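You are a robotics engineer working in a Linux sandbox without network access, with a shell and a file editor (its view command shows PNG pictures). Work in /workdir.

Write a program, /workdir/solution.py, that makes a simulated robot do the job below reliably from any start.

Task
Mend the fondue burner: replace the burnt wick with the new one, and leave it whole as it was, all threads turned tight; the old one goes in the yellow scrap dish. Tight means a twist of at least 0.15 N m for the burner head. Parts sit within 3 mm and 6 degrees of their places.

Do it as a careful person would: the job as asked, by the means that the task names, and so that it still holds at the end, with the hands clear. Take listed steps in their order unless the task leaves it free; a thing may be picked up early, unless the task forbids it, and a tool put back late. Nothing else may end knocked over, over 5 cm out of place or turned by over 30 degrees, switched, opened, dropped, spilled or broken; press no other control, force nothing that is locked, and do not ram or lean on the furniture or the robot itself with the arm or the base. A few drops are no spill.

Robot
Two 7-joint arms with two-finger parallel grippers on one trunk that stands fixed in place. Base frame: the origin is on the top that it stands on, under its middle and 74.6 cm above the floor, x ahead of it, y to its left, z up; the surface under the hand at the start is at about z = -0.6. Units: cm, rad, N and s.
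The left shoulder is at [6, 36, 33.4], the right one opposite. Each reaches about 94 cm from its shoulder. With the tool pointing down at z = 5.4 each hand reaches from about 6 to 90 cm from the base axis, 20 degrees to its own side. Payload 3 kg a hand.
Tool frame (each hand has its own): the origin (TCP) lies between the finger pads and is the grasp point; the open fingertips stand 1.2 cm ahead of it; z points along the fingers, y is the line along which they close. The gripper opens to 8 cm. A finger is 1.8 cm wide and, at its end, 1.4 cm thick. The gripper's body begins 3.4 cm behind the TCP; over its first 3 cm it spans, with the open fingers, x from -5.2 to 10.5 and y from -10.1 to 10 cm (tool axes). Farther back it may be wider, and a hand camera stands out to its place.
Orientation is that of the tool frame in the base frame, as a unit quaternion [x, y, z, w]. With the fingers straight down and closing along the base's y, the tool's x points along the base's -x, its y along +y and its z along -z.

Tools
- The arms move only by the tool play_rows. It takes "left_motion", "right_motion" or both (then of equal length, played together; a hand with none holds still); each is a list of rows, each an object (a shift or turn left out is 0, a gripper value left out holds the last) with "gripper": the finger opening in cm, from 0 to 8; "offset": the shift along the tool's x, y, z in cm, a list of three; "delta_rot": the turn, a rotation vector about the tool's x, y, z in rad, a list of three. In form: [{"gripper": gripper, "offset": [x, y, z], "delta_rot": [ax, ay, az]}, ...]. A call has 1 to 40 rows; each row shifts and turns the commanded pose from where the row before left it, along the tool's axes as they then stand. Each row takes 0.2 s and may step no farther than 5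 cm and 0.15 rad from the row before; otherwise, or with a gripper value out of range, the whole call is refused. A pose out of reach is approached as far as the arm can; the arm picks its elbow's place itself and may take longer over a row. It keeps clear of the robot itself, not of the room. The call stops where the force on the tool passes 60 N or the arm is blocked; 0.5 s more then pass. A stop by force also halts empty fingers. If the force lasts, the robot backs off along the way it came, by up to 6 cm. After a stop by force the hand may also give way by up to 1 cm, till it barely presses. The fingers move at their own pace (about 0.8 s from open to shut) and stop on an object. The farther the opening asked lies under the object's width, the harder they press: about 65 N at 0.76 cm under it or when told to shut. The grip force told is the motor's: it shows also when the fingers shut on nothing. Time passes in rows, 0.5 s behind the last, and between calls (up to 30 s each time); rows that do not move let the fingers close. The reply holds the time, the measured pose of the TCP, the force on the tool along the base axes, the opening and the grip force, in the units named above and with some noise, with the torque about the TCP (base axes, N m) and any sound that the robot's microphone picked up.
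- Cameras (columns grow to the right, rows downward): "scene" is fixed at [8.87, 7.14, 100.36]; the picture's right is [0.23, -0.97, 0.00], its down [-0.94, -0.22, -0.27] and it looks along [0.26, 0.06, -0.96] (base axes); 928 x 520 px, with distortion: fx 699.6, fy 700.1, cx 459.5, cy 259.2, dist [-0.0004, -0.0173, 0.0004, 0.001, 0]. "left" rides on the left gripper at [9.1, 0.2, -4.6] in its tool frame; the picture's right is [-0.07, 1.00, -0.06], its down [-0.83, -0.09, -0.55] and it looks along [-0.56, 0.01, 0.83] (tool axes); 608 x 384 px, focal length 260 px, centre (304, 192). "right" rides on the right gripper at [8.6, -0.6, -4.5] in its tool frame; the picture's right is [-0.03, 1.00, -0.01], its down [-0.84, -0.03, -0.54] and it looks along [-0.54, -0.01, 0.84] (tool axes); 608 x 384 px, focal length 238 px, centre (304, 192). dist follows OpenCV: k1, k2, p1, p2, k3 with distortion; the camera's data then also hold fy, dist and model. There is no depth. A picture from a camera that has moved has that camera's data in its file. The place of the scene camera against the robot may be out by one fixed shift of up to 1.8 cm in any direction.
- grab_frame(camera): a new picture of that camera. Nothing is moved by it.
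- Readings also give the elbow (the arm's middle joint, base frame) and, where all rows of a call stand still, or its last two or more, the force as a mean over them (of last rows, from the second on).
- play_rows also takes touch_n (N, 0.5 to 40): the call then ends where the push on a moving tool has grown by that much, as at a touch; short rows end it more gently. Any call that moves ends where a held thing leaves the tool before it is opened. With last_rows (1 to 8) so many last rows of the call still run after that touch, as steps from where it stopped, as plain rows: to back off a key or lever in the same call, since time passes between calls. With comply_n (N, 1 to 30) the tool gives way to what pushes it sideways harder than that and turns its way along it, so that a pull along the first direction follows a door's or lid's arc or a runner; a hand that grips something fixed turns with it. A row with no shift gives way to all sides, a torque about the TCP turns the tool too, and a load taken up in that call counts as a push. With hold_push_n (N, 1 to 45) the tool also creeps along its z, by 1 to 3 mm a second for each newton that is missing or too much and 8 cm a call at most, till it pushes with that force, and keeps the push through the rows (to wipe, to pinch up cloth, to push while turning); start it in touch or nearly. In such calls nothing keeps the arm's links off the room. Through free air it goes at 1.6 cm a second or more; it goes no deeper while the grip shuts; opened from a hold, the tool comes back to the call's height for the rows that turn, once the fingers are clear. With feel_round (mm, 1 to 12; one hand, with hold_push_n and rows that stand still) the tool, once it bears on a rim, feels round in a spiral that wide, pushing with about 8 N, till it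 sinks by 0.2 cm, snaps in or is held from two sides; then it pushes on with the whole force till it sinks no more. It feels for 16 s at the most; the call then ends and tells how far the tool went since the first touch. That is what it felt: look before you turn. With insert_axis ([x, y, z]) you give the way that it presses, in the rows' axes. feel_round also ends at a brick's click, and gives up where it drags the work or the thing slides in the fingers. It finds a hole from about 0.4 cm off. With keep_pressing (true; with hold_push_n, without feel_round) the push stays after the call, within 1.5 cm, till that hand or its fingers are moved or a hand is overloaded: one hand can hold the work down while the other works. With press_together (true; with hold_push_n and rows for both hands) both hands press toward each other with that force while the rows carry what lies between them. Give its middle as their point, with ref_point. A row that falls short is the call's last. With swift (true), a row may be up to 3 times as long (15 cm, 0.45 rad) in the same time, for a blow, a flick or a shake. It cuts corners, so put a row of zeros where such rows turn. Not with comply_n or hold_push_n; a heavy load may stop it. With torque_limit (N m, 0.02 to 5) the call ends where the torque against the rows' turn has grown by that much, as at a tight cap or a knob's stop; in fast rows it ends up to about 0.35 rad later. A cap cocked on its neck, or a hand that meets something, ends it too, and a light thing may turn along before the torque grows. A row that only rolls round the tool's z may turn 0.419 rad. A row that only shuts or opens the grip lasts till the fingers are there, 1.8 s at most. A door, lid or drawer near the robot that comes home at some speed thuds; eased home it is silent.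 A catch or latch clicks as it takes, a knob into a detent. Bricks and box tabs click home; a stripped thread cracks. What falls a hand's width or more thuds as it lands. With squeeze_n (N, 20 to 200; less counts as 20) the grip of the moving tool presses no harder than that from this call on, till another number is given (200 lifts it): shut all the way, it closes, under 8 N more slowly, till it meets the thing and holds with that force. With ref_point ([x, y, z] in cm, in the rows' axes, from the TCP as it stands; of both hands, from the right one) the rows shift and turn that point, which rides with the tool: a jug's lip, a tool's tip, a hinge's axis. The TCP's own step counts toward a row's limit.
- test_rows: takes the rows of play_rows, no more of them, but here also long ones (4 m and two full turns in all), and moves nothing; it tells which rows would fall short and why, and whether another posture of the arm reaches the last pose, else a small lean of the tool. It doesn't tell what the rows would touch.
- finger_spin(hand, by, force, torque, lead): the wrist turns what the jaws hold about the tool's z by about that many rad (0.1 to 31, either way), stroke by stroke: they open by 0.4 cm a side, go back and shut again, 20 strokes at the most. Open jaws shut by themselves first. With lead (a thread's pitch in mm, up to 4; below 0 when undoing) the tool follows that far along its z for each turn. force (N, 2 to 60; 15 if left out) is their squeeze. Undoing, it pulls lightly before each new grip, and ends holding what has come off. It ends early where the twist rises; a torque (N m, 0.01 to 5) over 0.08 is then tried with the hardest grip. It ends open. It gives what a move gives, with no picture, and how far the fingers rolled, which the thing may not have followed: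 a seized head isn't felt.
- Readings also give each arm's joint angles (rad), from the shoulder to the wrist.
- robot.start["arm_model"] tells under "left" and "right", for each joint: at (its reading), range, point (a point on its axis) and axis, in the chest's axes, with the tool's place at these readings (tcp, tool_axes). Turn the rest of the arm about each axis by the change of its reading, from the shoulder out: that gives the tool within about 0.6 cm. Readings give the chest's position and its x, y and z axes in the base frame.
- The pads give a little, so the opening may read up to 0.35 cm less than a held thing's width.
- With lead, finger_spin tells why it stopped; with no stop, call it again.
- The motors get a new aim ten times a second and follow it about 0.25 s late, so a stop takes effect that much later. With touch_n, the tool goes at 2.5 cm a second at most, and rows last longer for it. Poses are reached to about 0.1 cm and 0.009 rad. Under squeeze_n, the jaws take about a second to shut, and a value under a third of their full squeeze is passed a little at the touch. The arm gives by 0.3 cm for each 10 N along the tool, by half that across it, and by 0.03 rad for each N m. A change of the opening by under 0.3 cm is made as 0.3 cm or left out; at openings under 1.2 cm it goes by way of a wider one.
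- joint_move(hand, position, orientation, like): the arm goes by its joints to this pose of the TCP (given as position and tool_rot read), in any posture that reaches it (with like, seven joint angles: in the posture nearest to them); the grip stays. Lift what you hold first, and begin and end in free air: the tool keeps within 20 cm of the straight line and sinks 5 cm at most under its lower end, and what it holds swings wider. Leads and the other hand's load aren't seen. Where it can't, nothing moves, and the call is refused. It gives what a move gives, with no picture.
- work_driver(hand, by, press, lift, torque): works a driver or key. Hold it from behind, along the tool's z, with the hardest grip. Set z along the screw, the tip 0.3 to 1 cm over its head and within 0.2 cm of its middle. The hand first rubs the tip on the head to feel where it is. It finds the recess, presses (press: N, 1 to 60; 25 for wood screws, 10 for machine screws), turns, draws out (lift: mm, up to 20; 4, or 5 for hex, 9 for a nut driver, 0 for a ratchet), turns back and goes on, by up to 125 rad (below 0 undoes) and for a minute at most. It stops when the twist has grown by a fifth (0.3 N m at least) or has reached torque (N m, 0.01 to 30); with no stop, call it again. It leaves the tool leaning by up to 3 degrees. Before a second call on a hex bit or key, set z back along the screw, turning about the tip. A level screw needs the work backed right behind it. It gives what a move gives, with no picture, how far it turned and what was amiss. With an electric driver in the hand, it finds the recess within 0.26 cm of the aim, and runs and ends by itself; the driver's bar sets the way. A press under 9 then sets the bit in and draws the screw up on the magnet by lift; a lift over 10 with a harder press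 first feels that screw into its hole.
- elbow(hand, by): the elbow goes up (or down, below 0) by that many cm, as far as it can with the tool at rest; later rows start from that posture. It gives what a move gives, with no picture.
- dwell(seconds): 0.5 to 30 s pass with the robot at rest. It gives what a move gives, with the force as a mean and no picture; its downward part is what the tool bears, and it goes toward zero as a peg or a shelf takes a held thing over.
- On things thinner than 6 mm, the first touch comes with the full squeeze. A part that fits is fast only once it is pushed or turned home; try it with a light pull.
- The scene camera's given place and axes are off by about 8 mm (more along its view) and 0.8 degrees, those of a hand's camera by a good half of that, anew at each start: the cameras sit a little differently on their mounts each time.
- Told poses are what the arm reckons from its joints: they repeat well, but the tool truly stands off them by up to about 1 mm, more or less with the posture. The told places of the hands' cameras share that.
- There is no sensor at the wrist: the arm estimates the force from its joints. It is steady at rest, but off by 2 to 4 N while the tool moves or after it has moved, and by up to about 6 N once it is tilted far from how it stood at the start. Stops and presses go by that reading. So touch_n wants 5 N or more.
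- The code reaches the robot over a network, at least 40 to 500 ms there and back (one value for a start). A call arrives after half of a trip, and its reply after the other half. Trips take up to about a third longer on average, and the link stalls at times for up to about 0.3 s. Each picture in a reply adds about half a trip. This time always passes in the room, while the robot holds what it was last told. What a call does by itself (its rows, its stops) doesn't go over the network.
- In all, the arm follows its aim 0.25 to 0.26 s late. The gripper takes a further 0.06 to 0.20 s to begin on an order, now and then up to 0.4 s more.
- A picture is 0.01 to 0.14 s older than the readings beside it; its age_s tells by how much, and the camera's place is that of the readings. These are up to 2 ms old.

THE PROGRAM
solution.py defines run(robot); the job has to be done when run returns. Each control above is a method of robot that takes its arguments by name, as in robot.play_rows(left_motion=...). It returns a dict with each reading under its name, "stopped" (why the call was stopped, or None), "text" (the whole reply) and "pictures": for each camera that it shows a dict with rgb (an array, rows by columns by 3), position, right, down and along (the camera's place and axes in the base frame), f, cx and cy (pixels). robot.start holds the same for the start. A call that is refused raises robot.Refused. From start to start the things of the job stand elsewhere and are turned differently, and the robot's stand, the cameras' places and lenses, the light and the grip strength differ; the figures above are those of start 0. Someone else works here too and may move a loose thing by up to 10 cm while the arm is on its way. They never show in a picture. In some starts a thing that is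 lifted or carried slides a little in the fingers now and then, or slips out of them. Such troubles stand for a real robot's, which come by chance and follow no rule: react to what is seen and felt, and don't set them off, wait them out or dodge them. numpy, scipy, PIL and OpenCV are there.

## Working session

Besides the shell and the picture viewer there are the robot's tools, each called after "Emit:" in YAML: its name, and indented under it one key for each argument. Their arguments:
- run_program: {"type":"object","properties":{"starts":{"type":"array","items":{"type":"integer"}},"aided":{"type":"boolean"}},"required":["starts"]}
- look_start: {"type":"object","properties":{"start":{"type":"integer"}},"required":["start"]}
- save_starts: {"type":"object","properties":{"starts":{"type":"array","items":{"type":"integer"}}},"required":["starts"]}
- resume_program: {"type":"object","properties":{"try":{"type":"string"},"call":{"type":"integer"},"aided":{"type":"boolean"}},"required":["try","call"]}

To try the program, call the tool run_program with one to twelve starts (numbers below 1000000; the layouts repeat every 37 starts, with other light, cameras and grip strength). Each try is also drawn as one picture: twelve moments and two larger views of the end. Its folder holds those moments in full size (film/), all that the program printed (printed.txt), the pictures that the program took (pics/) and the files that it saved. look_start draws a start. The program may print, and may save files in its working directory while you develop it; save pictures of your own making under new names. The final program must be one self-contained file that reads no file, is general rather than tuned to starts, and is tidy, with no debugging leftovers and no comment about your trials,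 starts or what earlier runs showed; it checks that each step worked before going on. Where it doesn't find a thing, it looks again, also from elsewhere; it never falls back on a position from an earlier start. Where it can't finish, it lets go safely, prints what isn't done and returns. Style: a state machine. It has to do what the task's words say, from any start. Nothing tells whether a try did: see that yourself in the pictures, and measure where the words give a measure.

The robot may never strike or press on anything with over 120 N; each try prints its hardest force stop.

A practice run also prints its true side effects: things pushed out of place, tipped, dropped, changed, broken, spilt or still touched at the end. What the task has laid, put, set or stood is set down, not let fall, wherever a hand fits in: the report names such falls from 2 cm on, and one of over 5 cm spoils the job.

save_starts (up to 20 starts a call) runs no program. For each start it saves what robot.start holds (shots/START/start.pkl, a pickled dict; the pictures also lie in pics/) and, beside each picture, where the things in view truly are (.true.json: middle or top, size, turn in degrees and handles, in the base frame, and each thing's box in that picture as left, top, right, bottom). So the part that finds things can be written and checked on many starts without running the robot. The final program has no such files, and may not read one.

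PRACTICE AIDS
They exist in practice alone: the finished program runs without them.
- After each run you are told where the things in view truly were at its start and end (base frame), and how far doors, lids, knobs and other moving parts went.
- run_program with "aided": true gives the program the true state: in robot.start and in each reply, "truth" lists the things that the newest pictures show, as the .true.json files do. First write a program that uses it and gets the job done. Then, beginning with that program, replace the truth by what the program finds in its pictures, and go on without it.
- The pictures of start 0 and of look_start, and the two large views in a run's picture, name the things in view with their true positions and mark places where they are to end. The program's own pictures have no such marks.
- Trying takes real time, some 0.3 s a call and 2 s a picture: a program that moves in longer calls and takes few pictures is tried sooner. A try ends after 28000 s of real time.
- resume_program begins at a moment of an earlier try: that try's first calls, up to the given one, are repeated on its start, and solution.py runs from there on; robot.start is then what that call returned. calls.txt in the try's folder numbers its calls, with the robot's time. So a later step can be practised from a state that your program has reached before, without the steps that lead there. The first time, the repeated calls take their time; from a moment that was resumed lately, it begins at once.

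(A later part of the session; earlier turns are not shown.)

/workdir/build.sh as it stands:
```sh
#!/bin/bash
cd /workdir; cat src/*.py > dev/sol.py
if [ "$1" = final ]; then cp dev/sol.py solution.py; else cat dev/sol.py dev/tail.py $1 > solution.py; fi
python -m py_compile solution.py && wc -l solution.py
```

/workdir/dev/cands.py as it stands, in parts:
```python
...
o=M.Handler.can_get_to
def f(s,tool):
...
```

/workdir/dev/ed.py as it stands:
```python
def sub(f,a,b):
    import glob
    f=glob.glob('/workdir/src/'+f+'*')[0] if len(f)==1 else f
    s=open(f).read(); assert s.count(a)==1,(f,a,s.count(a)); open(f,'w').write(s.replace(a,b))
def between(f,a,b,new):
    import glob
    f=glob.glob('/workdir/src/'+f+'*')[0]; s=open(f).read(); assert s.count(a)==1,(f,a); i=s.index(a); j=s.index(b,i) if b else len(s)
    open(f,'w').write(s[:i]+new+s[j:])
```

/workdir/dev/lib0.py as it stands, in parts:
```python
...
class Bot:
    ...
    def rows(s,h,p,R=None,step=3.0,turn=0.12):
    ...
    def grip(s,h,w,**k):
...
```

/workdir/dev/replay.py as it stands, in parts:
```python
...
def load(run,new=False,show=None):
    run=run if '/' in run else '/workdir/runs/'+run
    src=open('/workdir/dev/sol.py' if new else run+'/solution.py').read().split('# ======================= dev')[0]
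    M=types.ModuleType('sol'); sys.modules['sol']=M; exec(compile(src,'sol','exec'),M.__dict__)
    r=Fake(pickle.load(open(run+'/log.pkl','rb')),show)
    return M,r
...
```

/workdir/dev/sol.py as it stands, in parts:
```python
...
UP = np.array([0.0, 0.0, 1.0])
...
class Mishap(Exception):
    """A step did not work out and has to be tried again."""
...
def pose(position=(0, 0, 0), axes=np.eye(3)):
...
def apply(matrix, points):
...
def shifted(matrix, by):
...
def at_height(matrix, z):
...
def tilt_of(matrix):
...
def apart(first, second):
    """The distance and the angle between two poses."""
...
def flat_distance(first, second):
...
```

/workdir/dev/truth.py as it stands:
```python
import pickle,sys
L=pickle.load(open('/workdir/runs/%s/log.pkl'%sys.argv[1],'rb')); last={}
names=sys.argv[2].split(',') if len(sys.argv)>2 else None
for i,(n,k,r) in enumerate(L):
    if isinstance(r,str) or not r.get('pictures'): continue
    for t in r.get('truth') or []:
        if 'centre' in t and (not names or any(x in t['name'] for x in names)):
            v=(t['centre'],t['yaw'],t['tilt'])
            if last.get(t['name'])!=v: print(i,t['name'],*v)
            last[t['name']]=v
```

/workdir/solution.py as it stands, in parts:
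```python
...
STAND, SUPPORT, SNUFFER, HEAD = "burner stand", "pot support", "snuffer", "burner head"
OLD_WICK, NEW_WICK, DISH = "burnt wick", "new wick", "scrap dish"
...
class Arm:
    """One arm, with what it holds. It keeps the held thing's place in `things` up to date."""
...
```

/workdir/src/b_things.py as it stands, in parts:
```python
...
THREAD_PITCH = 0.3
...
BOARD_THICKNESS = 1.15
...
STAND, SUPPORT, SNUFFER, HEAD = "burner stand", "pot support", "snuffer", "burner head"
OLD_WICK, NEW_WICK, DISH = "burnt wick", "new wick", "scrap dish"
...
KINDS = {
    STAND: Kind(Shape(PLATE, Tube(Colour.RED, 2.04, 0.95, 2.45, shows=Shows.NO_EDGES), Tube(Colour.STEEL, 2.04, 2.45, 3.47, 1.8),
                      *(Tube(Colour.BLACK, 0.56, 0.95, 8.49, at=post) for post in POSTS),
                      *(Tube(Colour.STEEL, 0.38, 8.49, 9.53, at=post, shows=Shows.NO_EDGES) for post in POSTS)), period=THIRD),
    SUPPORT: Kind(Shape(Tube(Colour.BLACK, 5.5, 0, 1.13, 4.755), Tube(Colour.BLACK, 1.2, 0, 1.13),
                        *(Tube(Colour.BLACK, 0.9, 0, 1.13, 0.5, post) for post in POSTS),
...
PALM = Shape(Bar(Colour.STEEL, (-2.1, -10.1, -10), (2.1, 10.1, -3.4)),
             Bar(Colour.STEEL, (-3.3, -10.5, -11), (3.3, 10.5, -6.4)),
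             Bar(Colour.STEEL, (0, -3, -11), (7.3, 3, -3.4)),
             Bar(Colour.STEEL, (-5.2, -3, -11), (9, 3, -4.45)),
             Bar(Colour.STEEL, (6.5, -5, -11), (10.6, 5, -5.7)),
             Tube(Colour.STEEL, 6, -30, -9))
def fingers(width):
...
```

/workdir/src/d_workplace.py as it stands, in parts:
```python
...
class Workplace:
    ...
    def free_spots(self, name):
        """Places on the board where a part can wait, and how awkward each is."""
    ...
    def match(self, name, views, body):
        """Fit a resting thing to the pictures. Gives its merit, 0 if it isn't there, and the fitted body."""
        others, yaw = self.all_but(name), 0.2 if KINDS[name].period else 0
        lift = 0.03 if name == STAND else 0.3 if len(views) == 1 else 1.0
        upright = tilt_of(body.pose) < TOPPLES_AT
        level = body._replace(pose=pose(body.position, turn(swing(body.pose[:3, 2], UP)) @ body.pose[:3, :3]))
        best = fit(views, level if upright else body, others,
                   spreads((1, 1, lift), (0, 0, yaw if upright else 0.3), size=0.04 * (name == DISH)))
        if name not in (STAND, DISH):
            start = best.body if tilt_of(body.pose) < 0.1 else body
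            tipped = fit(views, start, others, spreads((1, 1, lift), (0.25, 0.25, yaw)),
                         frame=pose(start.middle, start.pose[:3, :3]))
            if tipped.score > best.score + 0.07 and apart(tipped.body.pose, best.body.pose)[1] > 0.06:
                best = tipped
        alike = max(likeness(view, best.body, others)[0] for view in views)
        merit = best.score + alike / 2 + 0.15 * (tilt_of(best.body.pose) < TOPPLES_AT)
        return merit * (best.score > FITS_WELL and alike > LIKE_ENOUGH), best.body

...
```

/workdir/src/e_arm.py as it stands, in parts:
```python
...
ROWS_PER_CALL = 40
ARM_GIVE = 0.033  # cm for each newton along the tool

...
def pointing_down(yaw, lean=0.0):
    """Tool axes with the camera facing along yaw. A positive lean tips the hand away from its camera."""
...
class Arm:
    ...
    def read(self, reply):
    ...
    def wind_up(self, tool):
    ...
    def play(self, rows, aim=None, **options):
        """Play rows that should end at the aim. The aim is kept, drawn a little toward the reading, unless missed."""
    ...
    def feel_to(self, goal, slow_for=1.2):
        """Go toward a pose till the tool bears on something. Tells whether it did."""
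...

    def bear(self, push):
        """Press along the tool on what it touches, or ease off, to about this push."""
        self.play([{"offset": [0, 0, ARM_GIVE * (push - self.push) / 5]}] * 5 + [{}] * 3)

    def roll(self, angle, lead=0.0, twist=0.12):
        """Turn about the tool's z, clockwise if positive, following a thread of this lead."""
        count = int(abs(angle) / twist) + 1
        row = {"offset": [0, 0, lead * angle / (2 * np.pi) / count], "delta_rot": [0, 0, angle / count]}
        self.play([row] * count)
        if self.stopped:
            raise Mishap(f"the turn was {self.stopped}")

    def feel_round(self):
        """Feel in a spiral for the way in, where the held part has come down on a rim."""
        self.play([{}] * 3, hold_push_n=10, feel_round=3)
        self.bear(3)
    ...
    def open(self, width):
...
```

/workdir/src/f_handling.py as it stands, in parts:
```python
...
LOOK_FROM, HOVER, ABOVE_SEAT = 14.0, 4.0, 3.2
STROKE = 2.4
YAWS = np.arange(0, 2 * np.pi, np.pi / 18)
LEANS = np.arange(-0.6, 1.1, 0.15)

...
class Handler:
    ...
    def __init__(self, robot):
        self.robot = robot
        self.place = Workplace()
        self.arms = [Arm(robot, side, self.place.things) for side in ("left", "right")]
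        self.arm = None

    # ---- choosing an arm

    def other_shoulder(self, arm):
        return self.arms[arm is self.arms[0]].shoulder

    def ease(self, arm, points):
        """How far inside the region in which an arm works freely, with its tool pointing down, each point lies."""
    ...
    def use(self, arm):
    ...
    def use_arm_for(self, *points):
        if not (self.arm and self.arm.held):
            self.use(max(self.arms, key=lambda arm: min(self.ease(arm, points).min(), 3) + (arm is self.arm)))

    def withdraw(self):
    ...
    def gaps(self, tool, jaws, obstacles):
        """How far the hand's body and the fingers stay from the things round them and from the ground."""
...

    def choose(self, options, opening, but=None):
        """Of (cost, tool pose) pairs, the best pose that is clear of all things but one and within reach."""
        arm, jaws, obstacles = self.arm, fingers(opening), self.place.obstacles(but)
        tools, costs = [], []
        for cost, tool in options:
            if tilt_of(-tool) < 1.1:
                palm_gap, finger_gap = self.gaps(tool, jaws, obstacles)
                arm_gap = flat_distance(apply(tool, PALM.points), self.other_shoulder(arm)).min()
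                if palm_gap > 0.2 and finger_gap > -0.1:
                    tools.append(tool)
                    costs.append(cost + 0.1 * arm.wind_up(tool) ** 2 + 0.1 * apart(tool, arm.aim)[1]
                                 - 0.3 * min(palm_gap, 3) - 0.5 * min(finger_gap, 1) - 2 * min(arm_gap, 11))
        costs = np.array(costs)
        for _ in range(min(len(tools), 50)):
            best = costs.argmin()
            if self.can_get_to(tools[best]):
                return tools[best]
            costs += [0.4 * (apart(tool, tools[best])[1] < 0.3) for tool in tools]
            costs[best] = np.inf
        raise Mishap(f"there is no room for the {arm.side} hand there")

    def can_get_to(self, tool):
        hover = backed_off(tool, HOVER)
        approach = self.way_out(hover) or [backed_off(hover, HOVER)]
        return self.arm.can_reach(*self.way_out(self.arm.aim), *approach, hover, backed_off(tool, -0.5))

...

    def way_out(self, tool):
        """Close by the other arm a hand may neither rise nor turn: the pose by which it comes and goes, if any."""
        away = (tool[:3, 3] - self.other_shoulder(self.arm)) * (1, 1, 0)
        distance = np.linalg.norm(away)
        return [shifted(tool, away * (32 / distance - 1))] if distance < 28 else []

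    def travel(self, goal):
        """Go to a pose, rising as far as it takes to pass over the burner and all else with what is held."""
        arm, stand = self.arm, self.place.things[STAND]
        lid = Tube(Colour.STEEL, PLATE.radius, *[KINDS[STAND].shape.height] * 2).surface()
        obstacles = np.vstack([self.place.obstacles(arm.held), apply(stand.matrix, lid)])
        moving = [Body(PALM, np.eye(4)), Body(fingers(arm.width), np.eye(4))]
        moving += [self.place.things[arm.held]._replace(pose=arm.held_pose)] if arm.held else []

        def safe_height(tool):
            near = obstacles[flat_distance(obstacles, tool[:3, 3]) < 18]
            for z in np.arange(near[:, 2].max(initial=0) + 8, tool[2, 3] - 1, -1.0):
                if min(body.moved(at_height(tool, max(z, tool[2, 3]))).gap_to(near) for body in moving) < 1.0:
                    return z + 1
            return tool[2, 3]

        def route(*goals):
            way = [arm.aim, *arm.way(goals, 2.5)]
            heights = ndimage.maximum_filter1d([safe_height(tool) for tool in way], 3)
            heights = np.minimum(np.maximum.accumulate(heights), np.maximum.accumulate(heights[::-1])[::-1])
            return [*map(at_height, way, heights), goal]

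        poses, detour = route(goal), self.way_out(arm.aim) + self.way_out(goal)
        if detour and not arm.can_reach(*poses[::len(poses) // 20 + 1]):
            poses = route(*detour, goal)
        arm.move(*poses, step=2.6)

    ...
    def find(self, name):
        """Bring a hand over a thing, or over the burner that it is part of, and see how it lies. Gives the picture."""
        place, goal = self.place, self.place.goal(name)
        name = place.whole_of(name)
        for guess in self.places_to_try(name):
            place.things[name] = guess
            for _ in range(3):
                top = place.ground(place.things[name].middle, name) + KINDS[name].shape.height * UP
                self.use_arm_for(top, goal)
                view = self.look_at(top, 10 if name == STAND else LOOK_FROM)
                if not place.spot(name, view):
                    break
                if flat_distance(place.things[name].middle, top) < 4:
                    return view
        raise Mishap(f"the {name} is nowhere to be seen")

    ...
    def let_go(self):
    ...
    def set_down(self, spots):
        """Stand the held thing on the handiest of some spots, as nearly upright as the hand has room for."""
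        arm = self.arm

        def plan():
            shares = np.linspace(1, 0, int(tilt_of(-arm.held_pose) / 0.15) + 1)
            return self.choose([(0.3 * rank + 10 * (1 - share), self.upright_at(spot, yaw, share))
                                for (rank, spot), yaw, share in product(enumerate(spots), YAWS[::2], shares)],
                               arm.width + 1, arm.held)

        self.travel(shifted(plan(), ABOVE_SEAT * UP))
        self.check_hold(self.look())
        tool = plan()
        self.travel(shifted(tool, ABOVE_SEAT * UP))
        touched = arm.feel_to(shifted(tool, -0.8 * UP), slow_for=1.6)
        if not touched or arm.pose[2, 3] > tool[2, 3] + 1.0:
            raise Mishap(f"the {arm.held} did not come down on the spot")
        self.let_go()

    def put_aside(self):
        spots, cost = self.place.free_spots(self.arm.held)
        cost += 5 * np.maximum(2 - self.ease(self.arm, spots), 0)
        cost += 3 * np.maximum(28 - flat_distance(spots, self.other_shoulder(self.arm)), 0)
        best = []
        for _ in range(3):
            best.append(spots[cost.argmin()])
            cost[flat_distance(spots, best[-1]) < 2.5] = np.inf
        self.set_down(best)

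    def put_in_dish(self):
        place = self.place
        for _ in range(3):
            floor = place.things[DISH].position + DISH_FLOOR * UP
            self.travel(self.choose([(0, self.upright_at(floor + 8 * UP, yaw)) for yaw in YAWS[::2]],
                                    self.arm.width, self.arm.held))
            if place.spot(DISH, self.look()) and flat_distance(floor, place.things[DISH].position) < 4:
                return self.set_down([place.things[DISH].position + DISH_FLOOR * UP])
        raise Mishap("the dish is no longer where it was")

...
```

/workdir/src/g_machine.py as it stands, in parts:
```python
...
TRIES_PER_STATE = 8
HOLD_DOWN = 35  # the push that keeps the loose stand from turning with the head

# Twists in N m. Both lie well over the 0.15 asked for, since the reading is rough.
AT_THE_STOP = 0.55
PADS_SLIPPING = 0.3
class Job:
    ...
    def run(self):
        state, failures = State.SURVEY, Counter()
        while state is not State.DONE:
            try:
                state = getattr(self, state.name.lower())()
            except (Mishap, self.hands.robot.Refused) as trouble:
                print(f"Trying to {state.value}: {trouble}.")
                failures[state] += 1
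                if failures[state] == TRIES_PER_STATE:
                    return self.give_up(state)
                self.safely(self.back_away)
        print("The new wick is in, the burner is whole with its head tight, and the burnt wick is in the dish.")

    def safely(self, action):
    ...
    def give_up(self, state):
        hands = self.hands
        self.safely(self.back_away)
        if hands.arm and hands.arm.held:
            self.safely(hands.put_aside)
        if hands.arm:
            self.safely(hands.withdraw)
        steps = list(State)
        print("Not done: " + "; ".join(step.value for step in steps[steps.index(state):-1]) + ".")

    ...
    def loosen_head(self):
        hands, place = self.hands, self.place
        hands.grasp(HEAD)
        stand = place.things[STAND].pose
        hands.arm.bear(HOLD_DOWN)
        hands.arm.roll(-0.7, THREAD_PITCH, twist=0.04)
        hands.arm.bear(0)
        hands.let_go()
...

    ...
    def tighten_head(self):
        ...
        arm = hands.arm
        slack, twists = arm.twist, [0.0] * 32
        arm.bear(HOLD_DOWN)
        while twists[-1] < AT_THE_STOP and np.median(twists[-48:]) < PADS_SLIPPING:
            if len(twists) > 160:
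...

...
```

```bash
cd /workdir && python dev/replay.py 029_start26 -c 0,999 > /tmp/c26.txt; grep -B4 -A3 "passed its limit" /tmp/c26.txt | cut -c1-200; python dev/replay.py 029_start16 -c 0,999 -m 0,999 > /tmp/c16.txt; grep -B9 -A12 ">>>.*Trying" /tmp/c16.txt | cut -c1-180
```

```text
89 t146 r feel_to<close_on<grasp<loosen_head [36.6, -20.71, 6.78] F [0.3, -0.1, 0.8] Tz -0.17 w 3.8 j3,7 0.501 -1.36 row 12 (right hand): TOUCH 
90 t147 r move<close_on<grasp<loosen_head [36.59, -20.72, 6.87] F [1.3, 0.0, 0.3] Tz -0.12 w 3.8 j3,7 0.51 -1.37  
91 t148 r shut<close_on<grasp<loosen_head [36.56, -20.73, 6.86] F [0.1, 0.0, 0.5] Tz -0.18 w 2.5 j3,7 0.51 -1.37  
92 t150 r bear<loosen_head [36.58, -20.72, 6.76] F [-10.4, -3.7, 46.9] Tz -0.05 w 2.5 j3,7 0.487 -1.332  
93 t153 r roll<loosen_head [36.47, -20.68, 6.8] F [-3.8, -1.4, 1.0] Tz -0.05 w 2.5 j3,7 0.56 -1.653 row 11 (right hand): the force on the tool passed its limit at 63 N (the readings are from after the
   >>> 93 Trying to loosen the burner head: the turn was stopped in row 11 (right hand): the force on the tool passed its limit at 63 N (the readings are from after the stop); the commanded pose is no
94 t155 r open<back_away<safely [36.47, -20.67, 6.81] F [1.2, 0.9, 0.3] Tz -0.11 w 3.51 j3,7 0.559 -1.649  ['stops so far: 1, the hardest at 63 N']
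95 t157 r move<back_away<safely [36.54, -20.7, 10.78] F [0.3, 0.9, -0.6] Tz 0.0 w 3.51 j3,7 0.728 -2.065  ['stops so far: 1, the hardest at 63 N']
97 t159 r move<travel<look_at<find [36.63, -20.73, 19.68] F [0.5, -0.2, -2.0] Tz -0.02 w 3.51 j3,7 0.719 -1.63  ['stops so far: 1, the hardest at 63 N']
--
104 t167 r feel_to<close_on<grasp<loosen_head [36.54, -20.68, 7.44] F [0.0, 0.2, 0.6] Tz 0.04 w 3.51 j3,7 0.771 -1.299  ['stops so far: 1, the hardest at 63 N']
105 t170 r feel_to<close_on<grasp<loosen_head [36.6, -20.66, 6.79] F [0.8, 0.1, 1.7] Tz -0.08 w 3.51 j3,7 0.682 -1.215 row 9 (right hand): TOUCH ['stops so far: 1, the hardest at 63 N']
106 t171 r move<close_on<grasp<loosen_head [36.6, -20.65, 6.88] F [0.6, -0.1, 0.5] Tz 0.09 w 3.51 j3,7 0.695 -1.225  ['stops so far: 1, the hardest at 63 N']
107 t172 r shut<close_on<grasp<loosen_head [36.57, -20.66, 6.87] F [-1.1, -1.4, 1.1] Tz 0.17 w 2.48 j3,7 0.695 -1.225  ['stops so far: 1, the hardest at 63 N']
108 t174 r bear<loosen_head [36.47, -20.61, 6.8] F [-3.8, -0.3, -0.5] Tz 0.1 w 2.46 j3,7 0.681 -1.211 row 7 (right hand): the force on the tool passed its limit at 64 N (the readings are from after th
109 t179 r roll<loosen_head [36.4, -20.69, 6.82] F [0.8, 2.3, -3.1] Tz 0.12 w 2.46 j3,7 0.808 -1.841  ['stops so far: 2, the hardest at 64 N']
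110 t181 r bear<loosen_head [36.4, -20.7, 6.82] F [0.7, 2.3, -3.1] Tz 0.11 w 2.46 j3,7 0.81 -1.841  ['stops so far: 2, the hardest at 64 N']
111 t183 r open<let_go<loosen_head [36.43, -20.7, 6.82] F [-0.7, -0.6, 4.5] Tz 0.12 w 3.46 j3,7 0.806 -1.84  ['stops so far: 2, the hardest at 64 N']
190 t321 r move<travel<put_in_dish<scrap_wick [54.8, -35.24, 12.46] F [0.0, 1.5, -0.6] Tz 0.05 w 3.33 j3,7 0.072 -1.354  
191 grab right look<look<put_in_dish<scrap_wick
   191 match scrap dish 1 merit 1.38 edge 0.77 like [0.9] err [ 0.05 -0.39  0.62] tilt 0/0 yaw -1.1
193 t323 r move<travel<set_down<put_in_dish [54.91, -35.24, 7.63] F [0.4, -0.8, 0.1] Tz 0.14 w 3.33 j3,7 0.103 -1.66  
194 grab right look<look<set_down<put_in_dish<scrap_wick
   194 hold burnt wick edge 1.00 was err [ 0.03 -0.13  0.  ] tilt 0/0 now err [ 0.08 -0.11  0.02] tilt 0/0
196 t325 r move<travel<set_down<put_in_dish [54.91, -35.25, 7.64] F [0.3, -0.7, -0.1] Tz 0.15 w 3.33 j3,7 0.103 -1.66  
197 t327 r feel_to<set_down<put_in_dish<scrap_wic [54.9, -35.3, 5.27] F [-0.9, -0.8, 0.7] Tz 0.06 w 3.33 j3,7 0.098 -1.658  
198 t331 r feel_to<set_down<put_in_dish<scrap_wic [54.94, -35.24, 3.82] F [-0.2, -0.7, 2.4] Tz 0.27 w 3.33 j3,7 0.089 -1.649  
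   >>> 198 Trying to put the burnt wick in the scrap dish: the burnt wick did not come down on the spot.
199 t332 r move<back_away<safely [54.91, -35.3, 7.75] F [-0.4, 0.0, -0.3] Tz -0.09 w 3.33 j3,7 0.117 -1.669  
201 t334 r move<travel<put_in_dish<scrap_wick [54.9, -35.32, 12.54] F [-0.1, 0.6, -0.2] Tz 0.13 w 3.33 j3,7 0.093 -1.37  
202 grab right look<look<put_in_dish<scrap_wick
   202 match scrap dish 1 merit 1.34 edge 0.76 like [0.84] err [ 0.04 -0.37  0.59] tilt 0/0 yaw -3.0
   202 match scrap dish 1 merit 1.37 edge 0.72 like [0.89] err [ 0.15 -0.2   0.18] tilt 0/0 yaw -0.9
   202 match scrap dish 1 merit 1.30 edge 0.78 like [0.8] err [ 0.12 -0.12  0.15] tilt 0/0 yaw -3.2
   202 match scrap dish 1 merit 1.32 edge 0.76 like [0.86] err [ 0.16 -0.05  0.16] tilt 0/0 yaw -2.9
   202 match scrap dish 1 merit 1.08 edge 0.62 like [0.57] err [0.05 0.08 0.07] tilt 0/0 yaw 5.2
   202 match scrap dish 1 merit 0.00 edge 0.36 like [0.28] err [-0.24  0.29 -0.05] tilt 0/0 yaw 15.2
   202 match scrap dish 1 merit 1.24 edge 0.71 like [0.73] err [0.17 0.01 0.14] tilt 0/0 yaw -4.3
   202 match scrap dish 1 merit 0.00 edge 0.37 like [0.36] err [ 2.81 -1.81  0.15] tilt 0/0 yaw 5.7
   202 match scrap dish 1 merit 0.00 edge 0.24 like [0.3] err [-2.23  2.25  0.24] tilt 0/0 yaw -2.8
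```

```bash
cd /workdir && python dev/truth.py 029_start17 "new wick"; python dev/cands.py 029_start17 215 400 | cut -c1-150 | awk '/OK/{print;next} {n++; if(n%6==0)print}'; python - <<'E'
import pickle
for run in ('029_start17','029_start16','029_start29'):
  L=pickle.load(open('/workdir/runs/%s/log.pkl'%run,'rb')); o=[]
  for n,k,r in L:
    if n=='play_rows':
        h='left' if 'left_motion' in k else 'right'; rows=k[h+'_motion']
        if len(rows)==1 and abs(rows[0].get('delta_rot',[0,0,0])[2]-0.012)<1e-6: o.append('%d/%d'%(100*r[h+'_wrist_torque'][2],r[h+'_ft_force'][2])); g=r[h+'_grip_force']
  print(run,g,' '.join(o))
E
```

```text
0 new wick [11.7, 23.9, 1.0] -154.0 0
232 new wick [30.5, -2.2, 5.4] -144.0 0
241 new wick [30.4, -2.2, 2.2] -144.0 0
254 new wick [30.4, -2.1, 5.4] -144.0 0
263 new wick [30.4, -2.1, 2.2] -104.0 0
276 new wick [30.4, -2.1, 5.3] -104.0 0
285 new wick [30.4, -2.0, 2.2] -64.0 0
298 new wick [30.4, -2.1, 5.4] -3.0 0
313 new wick [30.5, -2.1, 2.2] -3.0 0
326 new wick [30.4, -2.0, 5.3] -3.0 0
335 new wick [30.4, -2.0, 2.2] -3.0 0
339 new wick [29.9, -5.0, 2.2] -5.0 0
355 new wick [30.9, 9.2, 13.7] 24.0 0
358 new wick [30.9, 9.3, 7.3] 24.0 0
365 new wick [30.9, 9.3, 4.1] 24.0 0
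466 new wick [31.0, 9.3, 4.1] 24.0 0
217 yaw  130 lean -0.60 z 2.9 armgap 11.1 gaps [0.76 0.67] rows 10 OK
222 yaw  130 lean -0.60 z 2.8 armgap 11.1 gaps [0.65 0.56] rows 6 OK
229 yaw  140 lean -0.60 z 3.9 armgap 42.8 gaps [0.36 1.03] rows 6 OK
233 yaw  140 lean -0.60 z 3.9 armgap 42.8 gaps [0.35 1.02] rows 3 OK
239 yaw  120 lean  0.00 z 17.6 armgap 39.3 gaps [10.91  7.37] rows 4 OK
243 yaw  120 lean -0.15 z 3.8 armgap 40.7 gaps [0.25 0.84] rows 3 OK
246 yaw  120 lean -0.15 z 3.7 armgap 40.7 gaps [0.27 0.84] rows 3 OK
252 yaw  120 lean -0.15 z 3.8 armgap 40.6 gaps [0.2  0.88] rows 3 OK
255 yaw  160 lean -0.15 z 3.8 armgap 37.7 gaps [0.27 0.86] rows 4 OK
261 yaw  120 lean  0.00 z 17.6 armgap 39.2 gaps [10.9   7.35] rows 4 OK
265 yaw  120 lean -0.15 z 3.7 armgap 40.7 gaps [0.25 0.9 ] rows 3 OK
268 yaw  120 lean -0.15 z 3.8 armgap 40.7 gaps [0.26 0.93] rows 3 OK
274 yaw  120 lean -0.15 z 3.8 armgap 40.6 gaps [0.21 0.88] rows 3 OK
277 yaw  160 lean -0.15 z 3.8 armgap 37.7 gaps [0.23 0.88] rows 4 OK
283 yaw  120 lean  0.00 z 17.6 armgap 39.3 gaps [10.91  7.36] rows 4 OK
287 yaw   60 lean -0.15 z 3.8 armgap 34.9 gaps [0.35 0.67] rows 5 OK
290 yaw   60 lean -0.15 z 3.7 armgap 34.9 gaps [0.34 0.64] rows 3 OK
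296 yaw  120 lean -0.15 z 3.8 armgap 40.7 gaps [0.27 0.9 ] rows 4 OK
299 yaw  120 lean -0.15 z 3.8 armgap 40.7 gaps [0.26 0.89] rows 3 OK
311 yaw  100 lean  0.00 z 17.6 armgap 39.1 gaps [10.87  7.17] rows 4 OK
315 yaw  120 lean -0.15 z 3.8 armgap 40.7 gaps [0.23 0.93] rows 3 OK
318 yaw  120 lean -0.15 z 3.8 armgap 40.7 gaps [0.24 0.92] rows 3 OK
324 yaw  120 lean -0.15 z 3.7 armgap 40.7 gaps [0.25 0.88] rows 3 OK
327 yaw  120 lean -0.15 z 3.8 armgap 40.7 gaps [0.23 0.87] rows 3 OK
333 yaw  120 lean  0.00 z 17.6 armgap 39.3 gaps [10.91  7.37] rows 4 OK
337 yaw   60 lean -0.15 z 3.8 armgap 34.9 gaps [0.37 0.65] rows 4 OK
341 yaw   80 lean  0.00 z 17.6 armgap 36.1 gaps [10.72  6.7 ] rows 3 OK
344 yaw  100 lean  0.00 z 3.7 armgap 41.5 gaps [2.11 0.68] rows 3 OK
347 yaw  100 lean  0.00 z 3.7 armgap 41.5 gaps [2.11 0.64] rows 3 OK
353 yaw  128 lean  0.00 z 5.7 armgap 30.5 gaps [0.9 0.4] rows 4 OK
356 yaw  128 lean -0.00 z 5.6 armgap 30.6 gaps [0.89 0.38] rows 3 OK
359 yaw  128 lean -0.00 z 5.6 armgap 30.6 gaps [0.89 0.38] rows 3 OK
368 yaw  120 lean  0.00 z 18.4 armgap 35.9 gaps [7.89 7.21] rows 4 OK
372 yaw   95 lean  0.00 z 4.9 armgap 35.7 gaps [0.96 0.11] rows 3 OK
375 yaw   95 lean  0.00 z 5.0 armgap 35.8 gaps [1.1  0.11] rows 3 OK
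382 yaw  128 lean  0.01 z 7.5 armgap 30.5 gaps [1.12 2.13] rows 3 OK
385 yaw  128 lean  0.00 z 7.6 armgap 30.5 gaps [-3.    1.24] rows 3 OK
388 yaw  128 lean  0.01 z 7.6 armgap 30.5 gaps [ 0.75 -0.16] rows 3 OK
398 yaw  100 lean  0.00 z 20.2 armgap 29.0 gaps [13.17  9.03] rows 3 OK
029_start17 34.4 16/26 18/26 12/27 13/28 12/26 11/26 9/26 12/26 6/26 3/26 6/26 11/26 11/26 25/26 23/26 26/26 21/26 27/26 22/26 28/26 17/26 15/26 18/26 17/26 22/26 25/27 28/27 37/27 39/26 34/27 21/27 20/27 18/26 25/25 19/26 22/25 25/25 15/25 17/25 24/25 24/25 39/24 48/25 49/25 44/25 33/25 50/26 45/26 55/25
029_start16 55.5 -2/25 0/24 2/24 1/25 -3/25 8/24 10/25 8/25 3/24 4/24 0/24 -7/24 -8/20 -5/21 -7/21 -3/22 1/22 11/22 17/22 19/22 14/22 12/22 11/22 18/22 20/22 21/22 23/22 28/22 28/21 38/21 46/21
029_start29 48.1 5/31 9/31 14/31 19/31 28/31 28/31 19/32 20/31 19/32 22/32 20/32 17/32 18/32 22/32 23/32 25/32 27/32 27/32 27/32 28/32 33/32 27/33 37/33 43/34 52/33
```

```bash
cd /workdir && python - <<'E'
import sys; sys.path.insert(0,'dev')
from ed import *
between('f',"    def way_out(self, tool):","    def travel(self",'''    def way_out(self, tool):
        """Close by the other arm a hand may neither rise nor turn: the pose by which it comes and goes, if any."""
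        shifts = np.linspace(0, 1, 21)[:, None] * (BETWEEN_THE_ARMS - tool[:3, 3]) * (1, 1, 0)
        distances = flat_distance(tool[:3, 3] + shifts, self.other_shoulder(self.arm))
        return [shifted(tool, shifts[np.argmax(distances > 32)])] if distances[0] < 28 else []

''')
sub('f',"STROKE = 2.4\n","STROKE = 2.4\nBETWEEN_THE_ARMS = np.array([34.0, 0.0, 0.0])\n")
sub('f','''        self.arm = None

    # ---- choosing an arm
''','''        self.arm = None
        self.last_choice = None  # an arm and a tool pose
        self.shunned = []  # the choices after which the present step went wrong

    # ---- choosing an arm
''')
sub('f','''        if not (self.arm and self.arm.held):
            self.use(max(self.arms, key=lambda arm: min(self.ease(arm, points).min(), 3) + (arm is self.arm)))
''','''        def fitness(arm):
            return min(self.ease(arm, points).min(), 3) + (arm is self.arm) - sum(arm is who for who, _ in self.shunned)

        if not (self.arm and self.arm.held):
            self.use(max(self.arms, key=fitness))
''')
sub('f',"(arm is self.arm) - sum(","1.5 * (arm is self.arm) - sum(")
between('f',"    def choose(self","    def can_get_to",'''    def awkwardness(self, tool, jaws, obstacles):
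        """What speaks against a tool pose: little room, much turning, an earlier mishap. It is inf without room."""
        arm = self.arm
        if tilt_of(-tool) > 1.1:
            return np.inf
        palm_gap, finger_gap = self.gaps(tool, jaws, obstacles)
        if palm_gap < 0.2 or finger_gap < -0.1:
            return np.inf
        arm_gap = flat_distance(apply(tool, PALM.points), self.other_shoulder(arm)).min()
        distance, angle = apart(tool, arm.aim)
        return (0.1 * arm.wind_up(tool) ** 2 + (0.6 if distance < 1.5 * HOVER else 0.1) * angle
                - 0.3 * min(palm_gap, 3) - 0.5 * min(finger_gap, 1) - 2 * min(arm_gap, 11)
                + sum(np.less(apart(tool, failed), (6, 0.6)).all() for _, failed in self.shunned))

    def choose(self, options, opening, but=None):
        """Of (cost, tool pose) pairs, the best pose that is clear of all things but one and within reach."""
        jaws, obstacles = fingers(opening), self.place.obstacles(but)
        tools = np.array([tool for _, tool in options])
        costs = np.array([cost + self.awkwardness(tool, jaws, obstacles) for cost, tool in options])
        for _ in range(min(np.isfinite(costs).sum(), 50)):
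            best = costs.argmin()
            if self.can_get_to(tools[best]):
                self.last_choice = self.arm, tools[best]
                return tools[best]
            costs += 0.4 * (np.abs(tools - tools[best])[:, :3, :3].max((1, 2)) < 0.27)
            costs[best] = np.inf
        raise Mishap(f"there is no room for the {self.arm.side} hand there")

''')
between('f',"    def put_aside(self):","    def put_in_dish",'''    def can_take_again(self, name, spot):
        kind, obstacles = KINDS[name], self.place.obstacles(name)
        jaws = fingers(kind.opening)
        return any(min(self.gaps(pose(spot + kind.grip[2] * UP, pointing_down(yaw)), jaws, obstacles)) > 0.3
                   for yaw in YAWS[::2])

    def put_aside(self):
        name = self.arm.held
        spots, cost = self.place.free_spots(name)
        cost += 5 * np.maximum(2 - self.ease(self.arm, spots), 0)
        cost += 2 * np.maximum(28 - flat_distance(spots, self.other_shoulder(self.arm)), 0)
        cost += sum(10 * (flat_distance(spots, failed[:3, 3]) < 5) for _, failed in self.shunned)
        best = []
        for spot in spots[cost.argsort()]:
            if len(best) < 3 and all(flat_distance(spot, other) > 2.5 for other in best):
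                if KINDS[name].period or self.can_take_again(name, spot):
                    best.append(spot)
        self.set_down(best)

''')
sub('f',"arm.feel_to(shifted(tool, -0.8 * UP), slow_for=1.6)","arm.feel_to(shifted(tool, -1.5 * UP), slow_for=2.3)")
sub('d',"lift = 0.03 if name == STAND else","lift = 0.03 if name in (STAND, DISH) else")
between('e',"    def bear(self, push):","    def roll(",'''    def bear(self, push):
        """Press along the tool on what it touches, or ease off, to about this push."""
        for _ in range(4):
            if abs(push - self.push) > 5:
                self.play([{"offset": [0, 0, ARM_GIVE * (push - self.push) / 4]}] * 4 + [{}] * 3)

    def twist_at_rest(self):
        """The reading wanders, so take its mean over a while."""
        twists = []
        for _ in range(8):
            self.read(self.robot.dwell(seconds=1.5))
            twists.append(self.twist)
        return np.mean(twists)

''')
sub('e',"ARM_GIVE = 0.033  # cm for each newton along the tool","ARM_GIVE = 0.02  # cm for each newton along the tool, where the arm is stiffest")
sub('g',"HOLD_DOWN = 35","HOLD_DOWN = 32")
sub('g',"AT_THE_STOP = 0.55","AT_THE_STOP = 0.62")
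sub('g',"slack, twists = arm.twist, ","slack, twists = arm.twist_at_rest(), ")
sub('g',"twists[-48:]","twists[-56:]")
sub('g','''        hands.arm.bear(HOLD_DOWN)
        hands.arm.roll(-0.7, THREAD_PITCH, twist=0.04)
''','''        for _ in range(3):
            hands.arm.bear(HOLD_DOWN)
            hands.arm.roll(-0.23, THREAD_PITCH, twist=0.04)
''')
sub('g','''                state = getattr(self, state.name.lower())()
''','''                state = getattr(self, state.name.lower())()
                self.hands.shunned.clear()
''')
sub('g','''                self.safely(self.back_away)
        print("The new''','''                self.hands.shun_last_choice()
                self.safely(self.back_away)
        print("The new''')
sub('f','''    def can_get_to(self''','''    def shun_last_choice(self):
        if self.last_choice:
            self.shunned.append(self.last_choice)

    def can_get_to(self''')
sub('g','''        if hands.arm and hands.arm.held:
            self.safely(hands.put_aside)
        if hands.arm:
            self.safely(hands.withdraw)
''','''        for way_to_let_go in (hands.put_aside, hands.put_straight_down):
            if hands.arm and hands.arm.held:
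                self.safely(way_to_let_go)
        self.safely(hands.withdraw)
''')
sub('f','''    def put_in_dish(self):''','''    def put_straight_down(self):
        self.arm.feel_to(at_height(self.arm.aim, self.place.board[2, 3] - BOARD_THICKNESS))
        self.let_go()

    def put_in_dish(self):''')
E
./build.sh
```

```text
1651 solution.py
```

Emit:
run_program:
  starts: [41,54,63,21,32,8,12,30]
  aided: true

```text
start 41: the program ran to its end; ended at 889 s after 441 calls; force stops 0; side effects: none; picture: runs/030_start41/film.png
truly, at the start (base frame, cm): new wick middle [12.8, 18.4, 1.1], turned -30.0 degrees; snuffer middle [29.1, 1.8, 7.3], turned -89.0 degrees; pot support middle [30.2, 1.9, 9.7], turned -89.0 degrees; burner head middle [29.1, 1.8, 4.8], turned -89.0 degrees; yellow scrap dish top [30.2, 26.7, 0.7], turned 6.0 degrees; fondue burner leaflet middle [58.3, 10.9, 12.4], turned -89.0 degrees; scrap dish middle [30.2, 26.7, 1.4], turned -174.0 degrees
truly, at the end (base frame, cm): snuffer middle [29.1, 1.7, 7.3], turned -77.0 degrees; pot support middle [30.2, 1.7, 9.7], turned -89.0 degrees; burner head middle [29.1, 1.7, 4.8], turned 120.0 degrees; burnt wick middle [30.5, 26.7, 2.2], turned -73.0 degrees; yellow scrap dish top [30.2, 26.7, 0.7], turned 6.0 degrees
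tight 32 0.01 15 24 25 29 41 80
The new wick is in, the burner is whole with its head tight, and the burnt wick is in the dish.
calls 442 cpu 54

start 54: the program ran to its end; ended at 660 s after 407 calls; force stops 0; side effects: none; picture: runs/030_start54/film.png
truly, at the start (base frame, cm): new wick middle [11.9, 23.9, 1.0], turned -155.0 degrees; snuffer middle [31.0, 9.1, 7.6], turned -82.0 degrees; pot support middle [32.2, 9.3, 10.0], turned -82.0 degrees; burner head middle [31.0, 9.1, 5.1], turned -82.0 degrees; yellow scrap dish top [29.2, 27.0, 1.1], turned -172.0 degrees; fondue burner leaflet middle [57.9, 17.5, 12.8], turned -79.0 degrees; burner stand middle [31.0, 9.1, 5.6], turned -82.0 degrees; green work board middle [31.0, 9.1, 0.1], turned -82.0 degrees; scrap dish middle [29.2, 27.0, 1.7], turned 8.0 degrees
truly, at the end (base frame, cm): snuffer middle [31.1, 9.2, 7.6], turned -110.0 degrees; pot support middle [32.3, 9.4, 10.0], turned -80.0 degrees; burner head middle [31.1, 9.1, 5.1], turned 144.0 degrees; burnt wick middle [29.2, 27.2, 2.5], turned -89.0 degrees; yellow scrap dish top [29.2, 27.1, 1.1], turned -172.0 degrees
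tight 29 -0.06 35 39 44 57 60 63
The new wick is in, the burner is whole with its head tight, and the burnt wick is in the dish.
calls 408 cpu 50

start 63: the program ran to its end; ended at 713 s after 404 calls; force stops 0; side effects: none; picture: runs/030_start63/film.png
truly, at the start (base frame, cm): new wick middle [63.2, -23.4, 1.6], turned 96.0 degrees; snuffer middle [36.5, -20.7, 6.8], turned 146.0 degrees; pot support middle [35.9, -21.7, 9.1], turned 146.0 degrees; burner head middle [36.5, -20.7, 4.5], turned 146.0 degrees; yellow scrap dish top [54.7, -32.7, 0.6], turned 31.0 degrees; fondue burner leaflet middle [42.2, -57.4, 12.3], turned 145.0 degrees; scrap dish middle [54.7, -32.7, 1.2], turned -149.0 degrees; burner stand middle [36.5, -20.7, 4.9], turned 146.0 degrees; green work board middle [36.5, -20.7, -0.4], turned 146.0 degrees
truly, at the end (base frame, cm): snuffer middle [36.7, -20.6, 6.8], turned 165.0 degrees; pot support middle [36.0, -21.4, 9.1], turned 135.0 degrees; burner head middle [36.7, -20.6, 4.5], turned -87.0 degrees; burnt wick middle [54.7, -32.7, 2.0], turned 110.0 degrees; yellow scrap dish top [54.7, -32.7, 0.6], turned 31.0 degrees; fondue burner leaflet middle [42.2, -57.4, 12.3], turned 145.0 degrees
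tight 23 0.0 46 42 41 40 61 75
The new wick is in, the burner is whole with its head tight, and the burnt wick is in the dish.
calls 405 cpu 52

start 21: the program ran to its end; ended at 752 s after 428 calls; force stops 0; side effects: none; picture: runs/030_start21/film.png
truly, at the start (base frame, cm): new wick middle [31.8, 21.5, 2.1], turned -160.0 degrees; snuffer middle [35.5, -3.8, 7.6], turned -99.0 degrees; pot support middle [36.6, -4.0, 10.0], turned -99.0 degrees; burner head middle [35.5, -3.8, 5.1], turned -99.0 degrees; yellow scrap dish top [42.2, 20.8, 1.0], turned -103.0 degrees; fondue burner leaflet middle [64.9, 9.6, 12.8], turned -95.0 degrees; scrap dish middle [42.2, 20.8, 1.7], turned 77.0 degrees; burner stand middle [35.5, -3.8, 5.6], turned -99.0 degrees; green work board middle [35.5, -3.8, 0.1], turned -99.0 degrees
truly, at the end (base frame, cm): snuffer middle [35.5, -3.9, 7.6], turned -50.0 degrees; pot support middle [36.6, -4.0, 10.0], turned -99.0 degrees; burner head middle [35.5, -3.8, 5.1], turned -135.0 degrees; burnt wick middle [42.2, 21.0, 2.5], turned -30.0 degrees; yellow scrap dish top [42.2, 20.8, 1.0], turned -103.0 degrees
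Trying to unscrew the burner head: the burner head slipped out of the fingers.
tight 28 -0.08 1 18 29 40 56 64
The new wick is in, the burner is whole with its head tight, and the burnt wick is in the dish.
calls 429 cpu 44

start 32: the program ran to its end; ended at 677 s after 432 calls; force stops 0; side effects: none; picture: runs/030_start32/film.png
truly, at the start (base frame, cm): new wick middle [23.8, 22.7, 1.7], turned -39.0 degrees; snuffer middle [31.9, 2.4, 7.1], turned -101.0 degrees; pot support middle [33.0, 2.2, 9.4], turned -101.0 degrees; burner head middle [31.9, 2.4, 4.6], turned -101.0 degrees; yellow scrap dish top [39.7, 23.4, 0.6], turned -133.0 degrees; fondue burner leaflet middle [61.6, 11.6, 12.4], turned -105.0 degrees; scrap dish middle [39.7, 23.4, 1.3], turned 47.0 degrees
truly, at the end (base frame, cm): snuffer middle [31.8, 2.5, 7.1], turned -21.0 degrees; pot support middle [32.9, 2.2, 9.4], turned -101.0 degrees; burner head middle [31.9, 2.4, 4.6], turned 94.0 degrees; burnt wick middle [39.7, 23.5, 2.1], turned -50.0 degrees; yellow scrap dish top [39.7, 23.4, 0.6], turned -133.0 degrees
tight 51 -0.09 34 49 52 57 62 67
The new wick is in, the burner is whole with its head tight, and the burnt wick is in the dish.
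calls 433 cpu 49

start 8: the program ran to its end; ended at 718 s after 391 calls; force stops 0; side effects: none; picture: runs/030_start8/film.png
truly, at the start (base frame, cm): new wick middle [24.0, 27.4, 2.0], turned 141.0 degrees; snuffer middle [34.7, 5.1, 7.4], turned -83.0 degrees; pot support middle [35.9, 5.2, 9.7], turned -83.0 degrees; burner head middle [34.7, 5.1, 5.0], turned -83.0 degrees; yellow scrap dish top [32.5, 30.5, 1.0], turned -65.0 degrees; fondue burner leaflet middle [60.5, 28.5, 12.7], turned -86.0 degrees; burner stand middle [34.7, 5.1, 5.4], turned -83.0 degrees; scrap dish middle [32.5, 30.5, 1.7], turned 115.0 degrees; green work board middle [34.7, 5.1, 0.0], turned -83.0 degrees
truly, at the end (base frame, cm): snuffer middle [34.8, 5.0, 7.4], turned -84.0 degrees; pot support middle [35.9, 5.2, 9.7], turned -84.0 degrees; burner head middle [34.8, 5.0, 5.0], turned -133.0 degrees; burnt wick middle [32.5, 30.8, 2.4], turned -50.0 degrees; yellow scrap dish top [32.5, 30.5, 1.0], turned -65.0 degrees
tight 19 -0.02 9 5 7 9 37 68
The new wick is in, the burner is whole with its head tight, and the burnt wick is in the dish.
calls 392 cpu 54

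start 12: the program ran to its end; ended at 684 s after 381 calls; force stops 0; side effects: none; picture: runs/030_start12/film.png
truly, at the start (base frame, cm): new wick middle [19.8, 23.0, 2.5], turned 171.0 degrees; snuffer middle [32.7, 7.9, 7.9], turned -85.0 degrees; pot support middle [33.8, 8.0, 10.3], turned -85.0 degrees; burner head middle [32.7, 7.9, 5.5], turned -85.0 degrees; yellow scrap dish top [34.9, 29.5, 1.4], turned 87.0 degrees; fondue burner leaflet middle [55.1, 34.6, 13.1], turned -85.0 degrees; burner stand middle [32.7, 7.9, 5.9], turned -85.0 degrees; scrap dish middle [34.9, 29.5, 2.1], turned -93.0 degrees; green work board middle [32.7, 7.9, 0.5], turned -85.0 degrees
truly, at the end (base frame, cm): snuffer middle [32.7, 8.1, 7.9], turned -95.0 degrees; pot support middle [33.8, 8.1, 10.3], turned -87.0 degrees; burner head middle [32.7, 8.1, 5.5], turned 120.0 degrees; burnt wick middle [34.9, 29.5, 2.9], turned -92.0 degrees; yellow scrap dish top [34.9, 29.5, 1.4], turned 87.0 degrees; fondue burner leaflet middle [55.1, 34.6, 13.1], turned -85.0 degrees
tight 29 -0.16 24 29 42 48 55 64
The new wick is in, the burner is whole with its head tight, and the burnt wick is in the dish.
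calls 382 cpu 44

start 30: the program ran to its end; ended at 733 s after 433 calls; force stops 0; side effects: none; picture: runs/030_start30/film.png
truly, at the start (base frame, cm): new wick middle [18.0, 21.9, 0.8], turned 67.0 degrees; snuffer middle [35.5, 5.6, 7.5], turned -84.0 degrees; pot support middle [36.7, 5.7, 9.9], turned -84.0 degrees; burner head middle [35.5, 5.6, 5.0], turned -84.0 degrees; yellow scrap dish top [35.2, 28.5, 0.9], turned -84.0 degrees; burner stand middle [35.5, 5.6, 5.4], turned -84.0 degrees; green work board middle [35.5, 5.6, -0.1], turned -84.0 degrees; fondue burner leaflet middle [62.7, 20.4, 12.6], turned -84.0 degrees; scrap dish middle [35.2, 28.5, 1.5], turned 96.0 degrees
truly, at the end (base frame, cm): snuffer middle [35.6, 5.5, 7.5], turned -47.0 degrees; pot support middle [36.8, 5.2, 9.9], turned -105.0 degrees; burner head middle [35.7, 5.6, 5.0], turned 103.0 degrees; burnt wick middle [35.2, 28.7, 2.3], turned -90.0 degrees; yellow scrap dish top [35.2, 28.5, 0.9], turned -84.0 degrees
tight 57 -0.06 41 43 48 44 49 45
The new wick is in, the burner is whole with its head tight, and the burnt wick is in the dish.
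calls 434 cpu 49
```

```bash
cd /workdir && cat > dev/sounds.py <<'E'
import pickle,sys,glob,re
for pat in sys.argv[1:]:
  for f in sorted(glob.glob('/workdir/runs/%s*/log.pkl'%pat)):
    L=pickle.load(open(f,'rb')); o=[]
    for i,(n,k,r) in enumerate(L):
        if isinstance(r,str): o.append('%d REFUSED %s'%(i,r[:80])); continue
        if n in('test_rows','start','grab_frame'): continue
        if n=='joint_move': o.append('%d jm'%i)
        for l in r['text'].split('\n'):
            if not l.startswith(('left_','right_','chest','t:','stopped','left joints','right joints','fingers rolled','strokes','stops so far')): o.append('%d %s'%(i,l[:90]))
        if r['stopped'] and not re.search('as was asked|twist at the wrist',r['stopped']): o.append('%d %s'%(i,r['stopped'][10:90]))
    print(f.split('/')[-2],o[:8])
E
python dev/sounds.py 024 029 030; du -sh runs; df -h /workdir | tail -1
cat > dev/drop.py <<'E'

# forced drops
_follow = Arm.follow
_state = {}
def _dropping_follow(self, poses, **options):
    if 'rng' not in _state:
        rng = _state['rng'] = np.random.default_rng(int(np.asarray(self.robot.start['pictures']['scene']['rgb'], np.int64).sum()) + SEED)
        _state['left'] = Counter({n: 1 for n in DROP})
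    rng = _state['rng']
    caller = _sys._getframe(2).f_code.co_name
    if self.held and _state['left'][self.held] > 0 and caller == 'travel' and apart(self.aim, poses[-1])[0] > 6 and rng.random() < (0.5 if self.held in (HEAD, SNUFFER, SUPPORT) and not _state.get(self.held) else 1):
        _state['left'][self.held] -= 1
        _follow(self, poses[:rng.integers(1, len(poses))], **options)
        name = self.held; print('DROP', name, np.round(self.pose[:3, 3]), len(self.robot.log))
        rep = dict(self.robot.play_rows(**{self.side + '_motion': [{'gripper': min(self.width + 1.2, 8)}, {}, {}]}))
        rep['stopped'] = 'the held thing left the tool'
        return self.read(rep)
    if self.held and caller == 'travel' and apart(self.aim, poses[-1])[0] > 6: _state[self.held] = 1
    _follow(self, poses, **options)
Arm.follow = _dropping_follow
DROP = (SUPPORT, SNUFFER, HEAD, OLD_WICK, NEW_WICK); SEED = 0
E
python - <<'E'
s=open('/workdir/dev/replay.py').read()
s=s.replace(""".read().split('# ======================= dev')[0]
""",""".read()
    full=open(run+'/solution.py').read()
    src=src.split('# ======================= dev')[0]+('\\nimport sys as _sys\\n'+full.split('# forced drops')[1] if '# forced drops' in full else '')
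""")
open('/workdir/dev/replay.py','w').write(s)
E
./build.sh dev/drop.py
```

```text
024_start10 ['280 right hand out of reach, approached as far as the arm can: row 1', '309 right hand out of reach, approached as far as the arm can: row 1', '338 the right tool went since the first touch: [0.03, 0.08, -0.47]', '338  row 3 (right hand): it sank and bears again, or is held from two sides; the com']
024_start17 ['176 right hand out of reach, approached as far as the arm can: row 1', '181 right hand out of reach, approached as far as the arm can: row 1', '211 right hand out of reach, approached as far as the arm can: row 1', '216 right hand out of reach, approached as far as the arm can: row 1', '273 right hand out of reach, approached as far as the arm can: row 1', '329 right hand out of reach, approached as far as the arm can: row 1', '385 right hand out of reach, approached as far as the arm can: row 1', '441 right hand out of reach, approached as far as the arm can: row 1']
024_start19 ['8 the right upper arm leant on something, up to 6 N']
024_start33 ["320  row 3 (right hand): the arm was blocked (arm near the robot's body); the comman", '434 left hand out of reach, approached as far as the arm can: row 1']
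024_start4 ['55  row 8 (left hand): the held thing left the tool; the commanded pose is now the ', '357 left hand out of reach, approached as far as the arm can: row 1', '483 left hand out of reach, approached as far as the arm can: row 1', '512 left hand out of reach, approached as far as the arm can: row 1']
029_start16 []
029_start17 ['307 jm']
029_start2 ['274 jm']
029_start22 ['239 the right tool went since the first touch: [0.0, -0.11, -1.53]', '239  row 3 (right hand): it sank and bears again, or is held from two sides; the com']
029_start26 ['93  row 11 (right hand): the force on the tool passed its limit at 63 N (the readin', '108  row 7 (right hand): the force on the tool passed its limit at 64 N (the reading', '191 jm']
029_start29 ['286 the left tool went since the first touch: [-0.25, 0.18, -0.01]', '286  row 3 (left hand): it sank and bears again, or is held from two sides; the comm']
029_start3 ['385 jm']
029_start41 ['35 jm', '236 right hand out of reach, approached as far as the arm can: row 21 (row 21: the arm would m', '253 right hand out of reach, approached as far as the arm can: row 28 (row 28: the arm would m', '270 right hand out of reach, approached as far as the arm can: row 28 (row 28: the arm would m', '274 jm', '295 right hand out of reach, approached as far as the arm can: row 30 (row 30: the arm would m', '313 right hand out of reach, approached as far as the arm can: row 28 (row 28: the arm would m', '331 right hand out of reach, approached as far as the arm can: row 31 (row 31: the arm would m']
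030_start12 ['341 the right tool went since the first touch: [0.16, -0.06, -0.02]', '341  row 3 (right hand): it sank and bears again, or is held from two sides; the com']
030_start21 ['167  row 4 (left hand): the held thing left the tool; the commanded pose is now the ', '294 the right tool went since the first touch: [-0.04, 0.0, -0.04]']
030_start30 ['382 the right tool went since the first touch: [-0.22, -0.11, -0.29]']
030_start32 []
030_start41 []
030_start54 []
030_start63 []
030_start8 []
2.5G	runs
/dev/vda        252G  4.1G   78G   6% /
1672 solution.py
```

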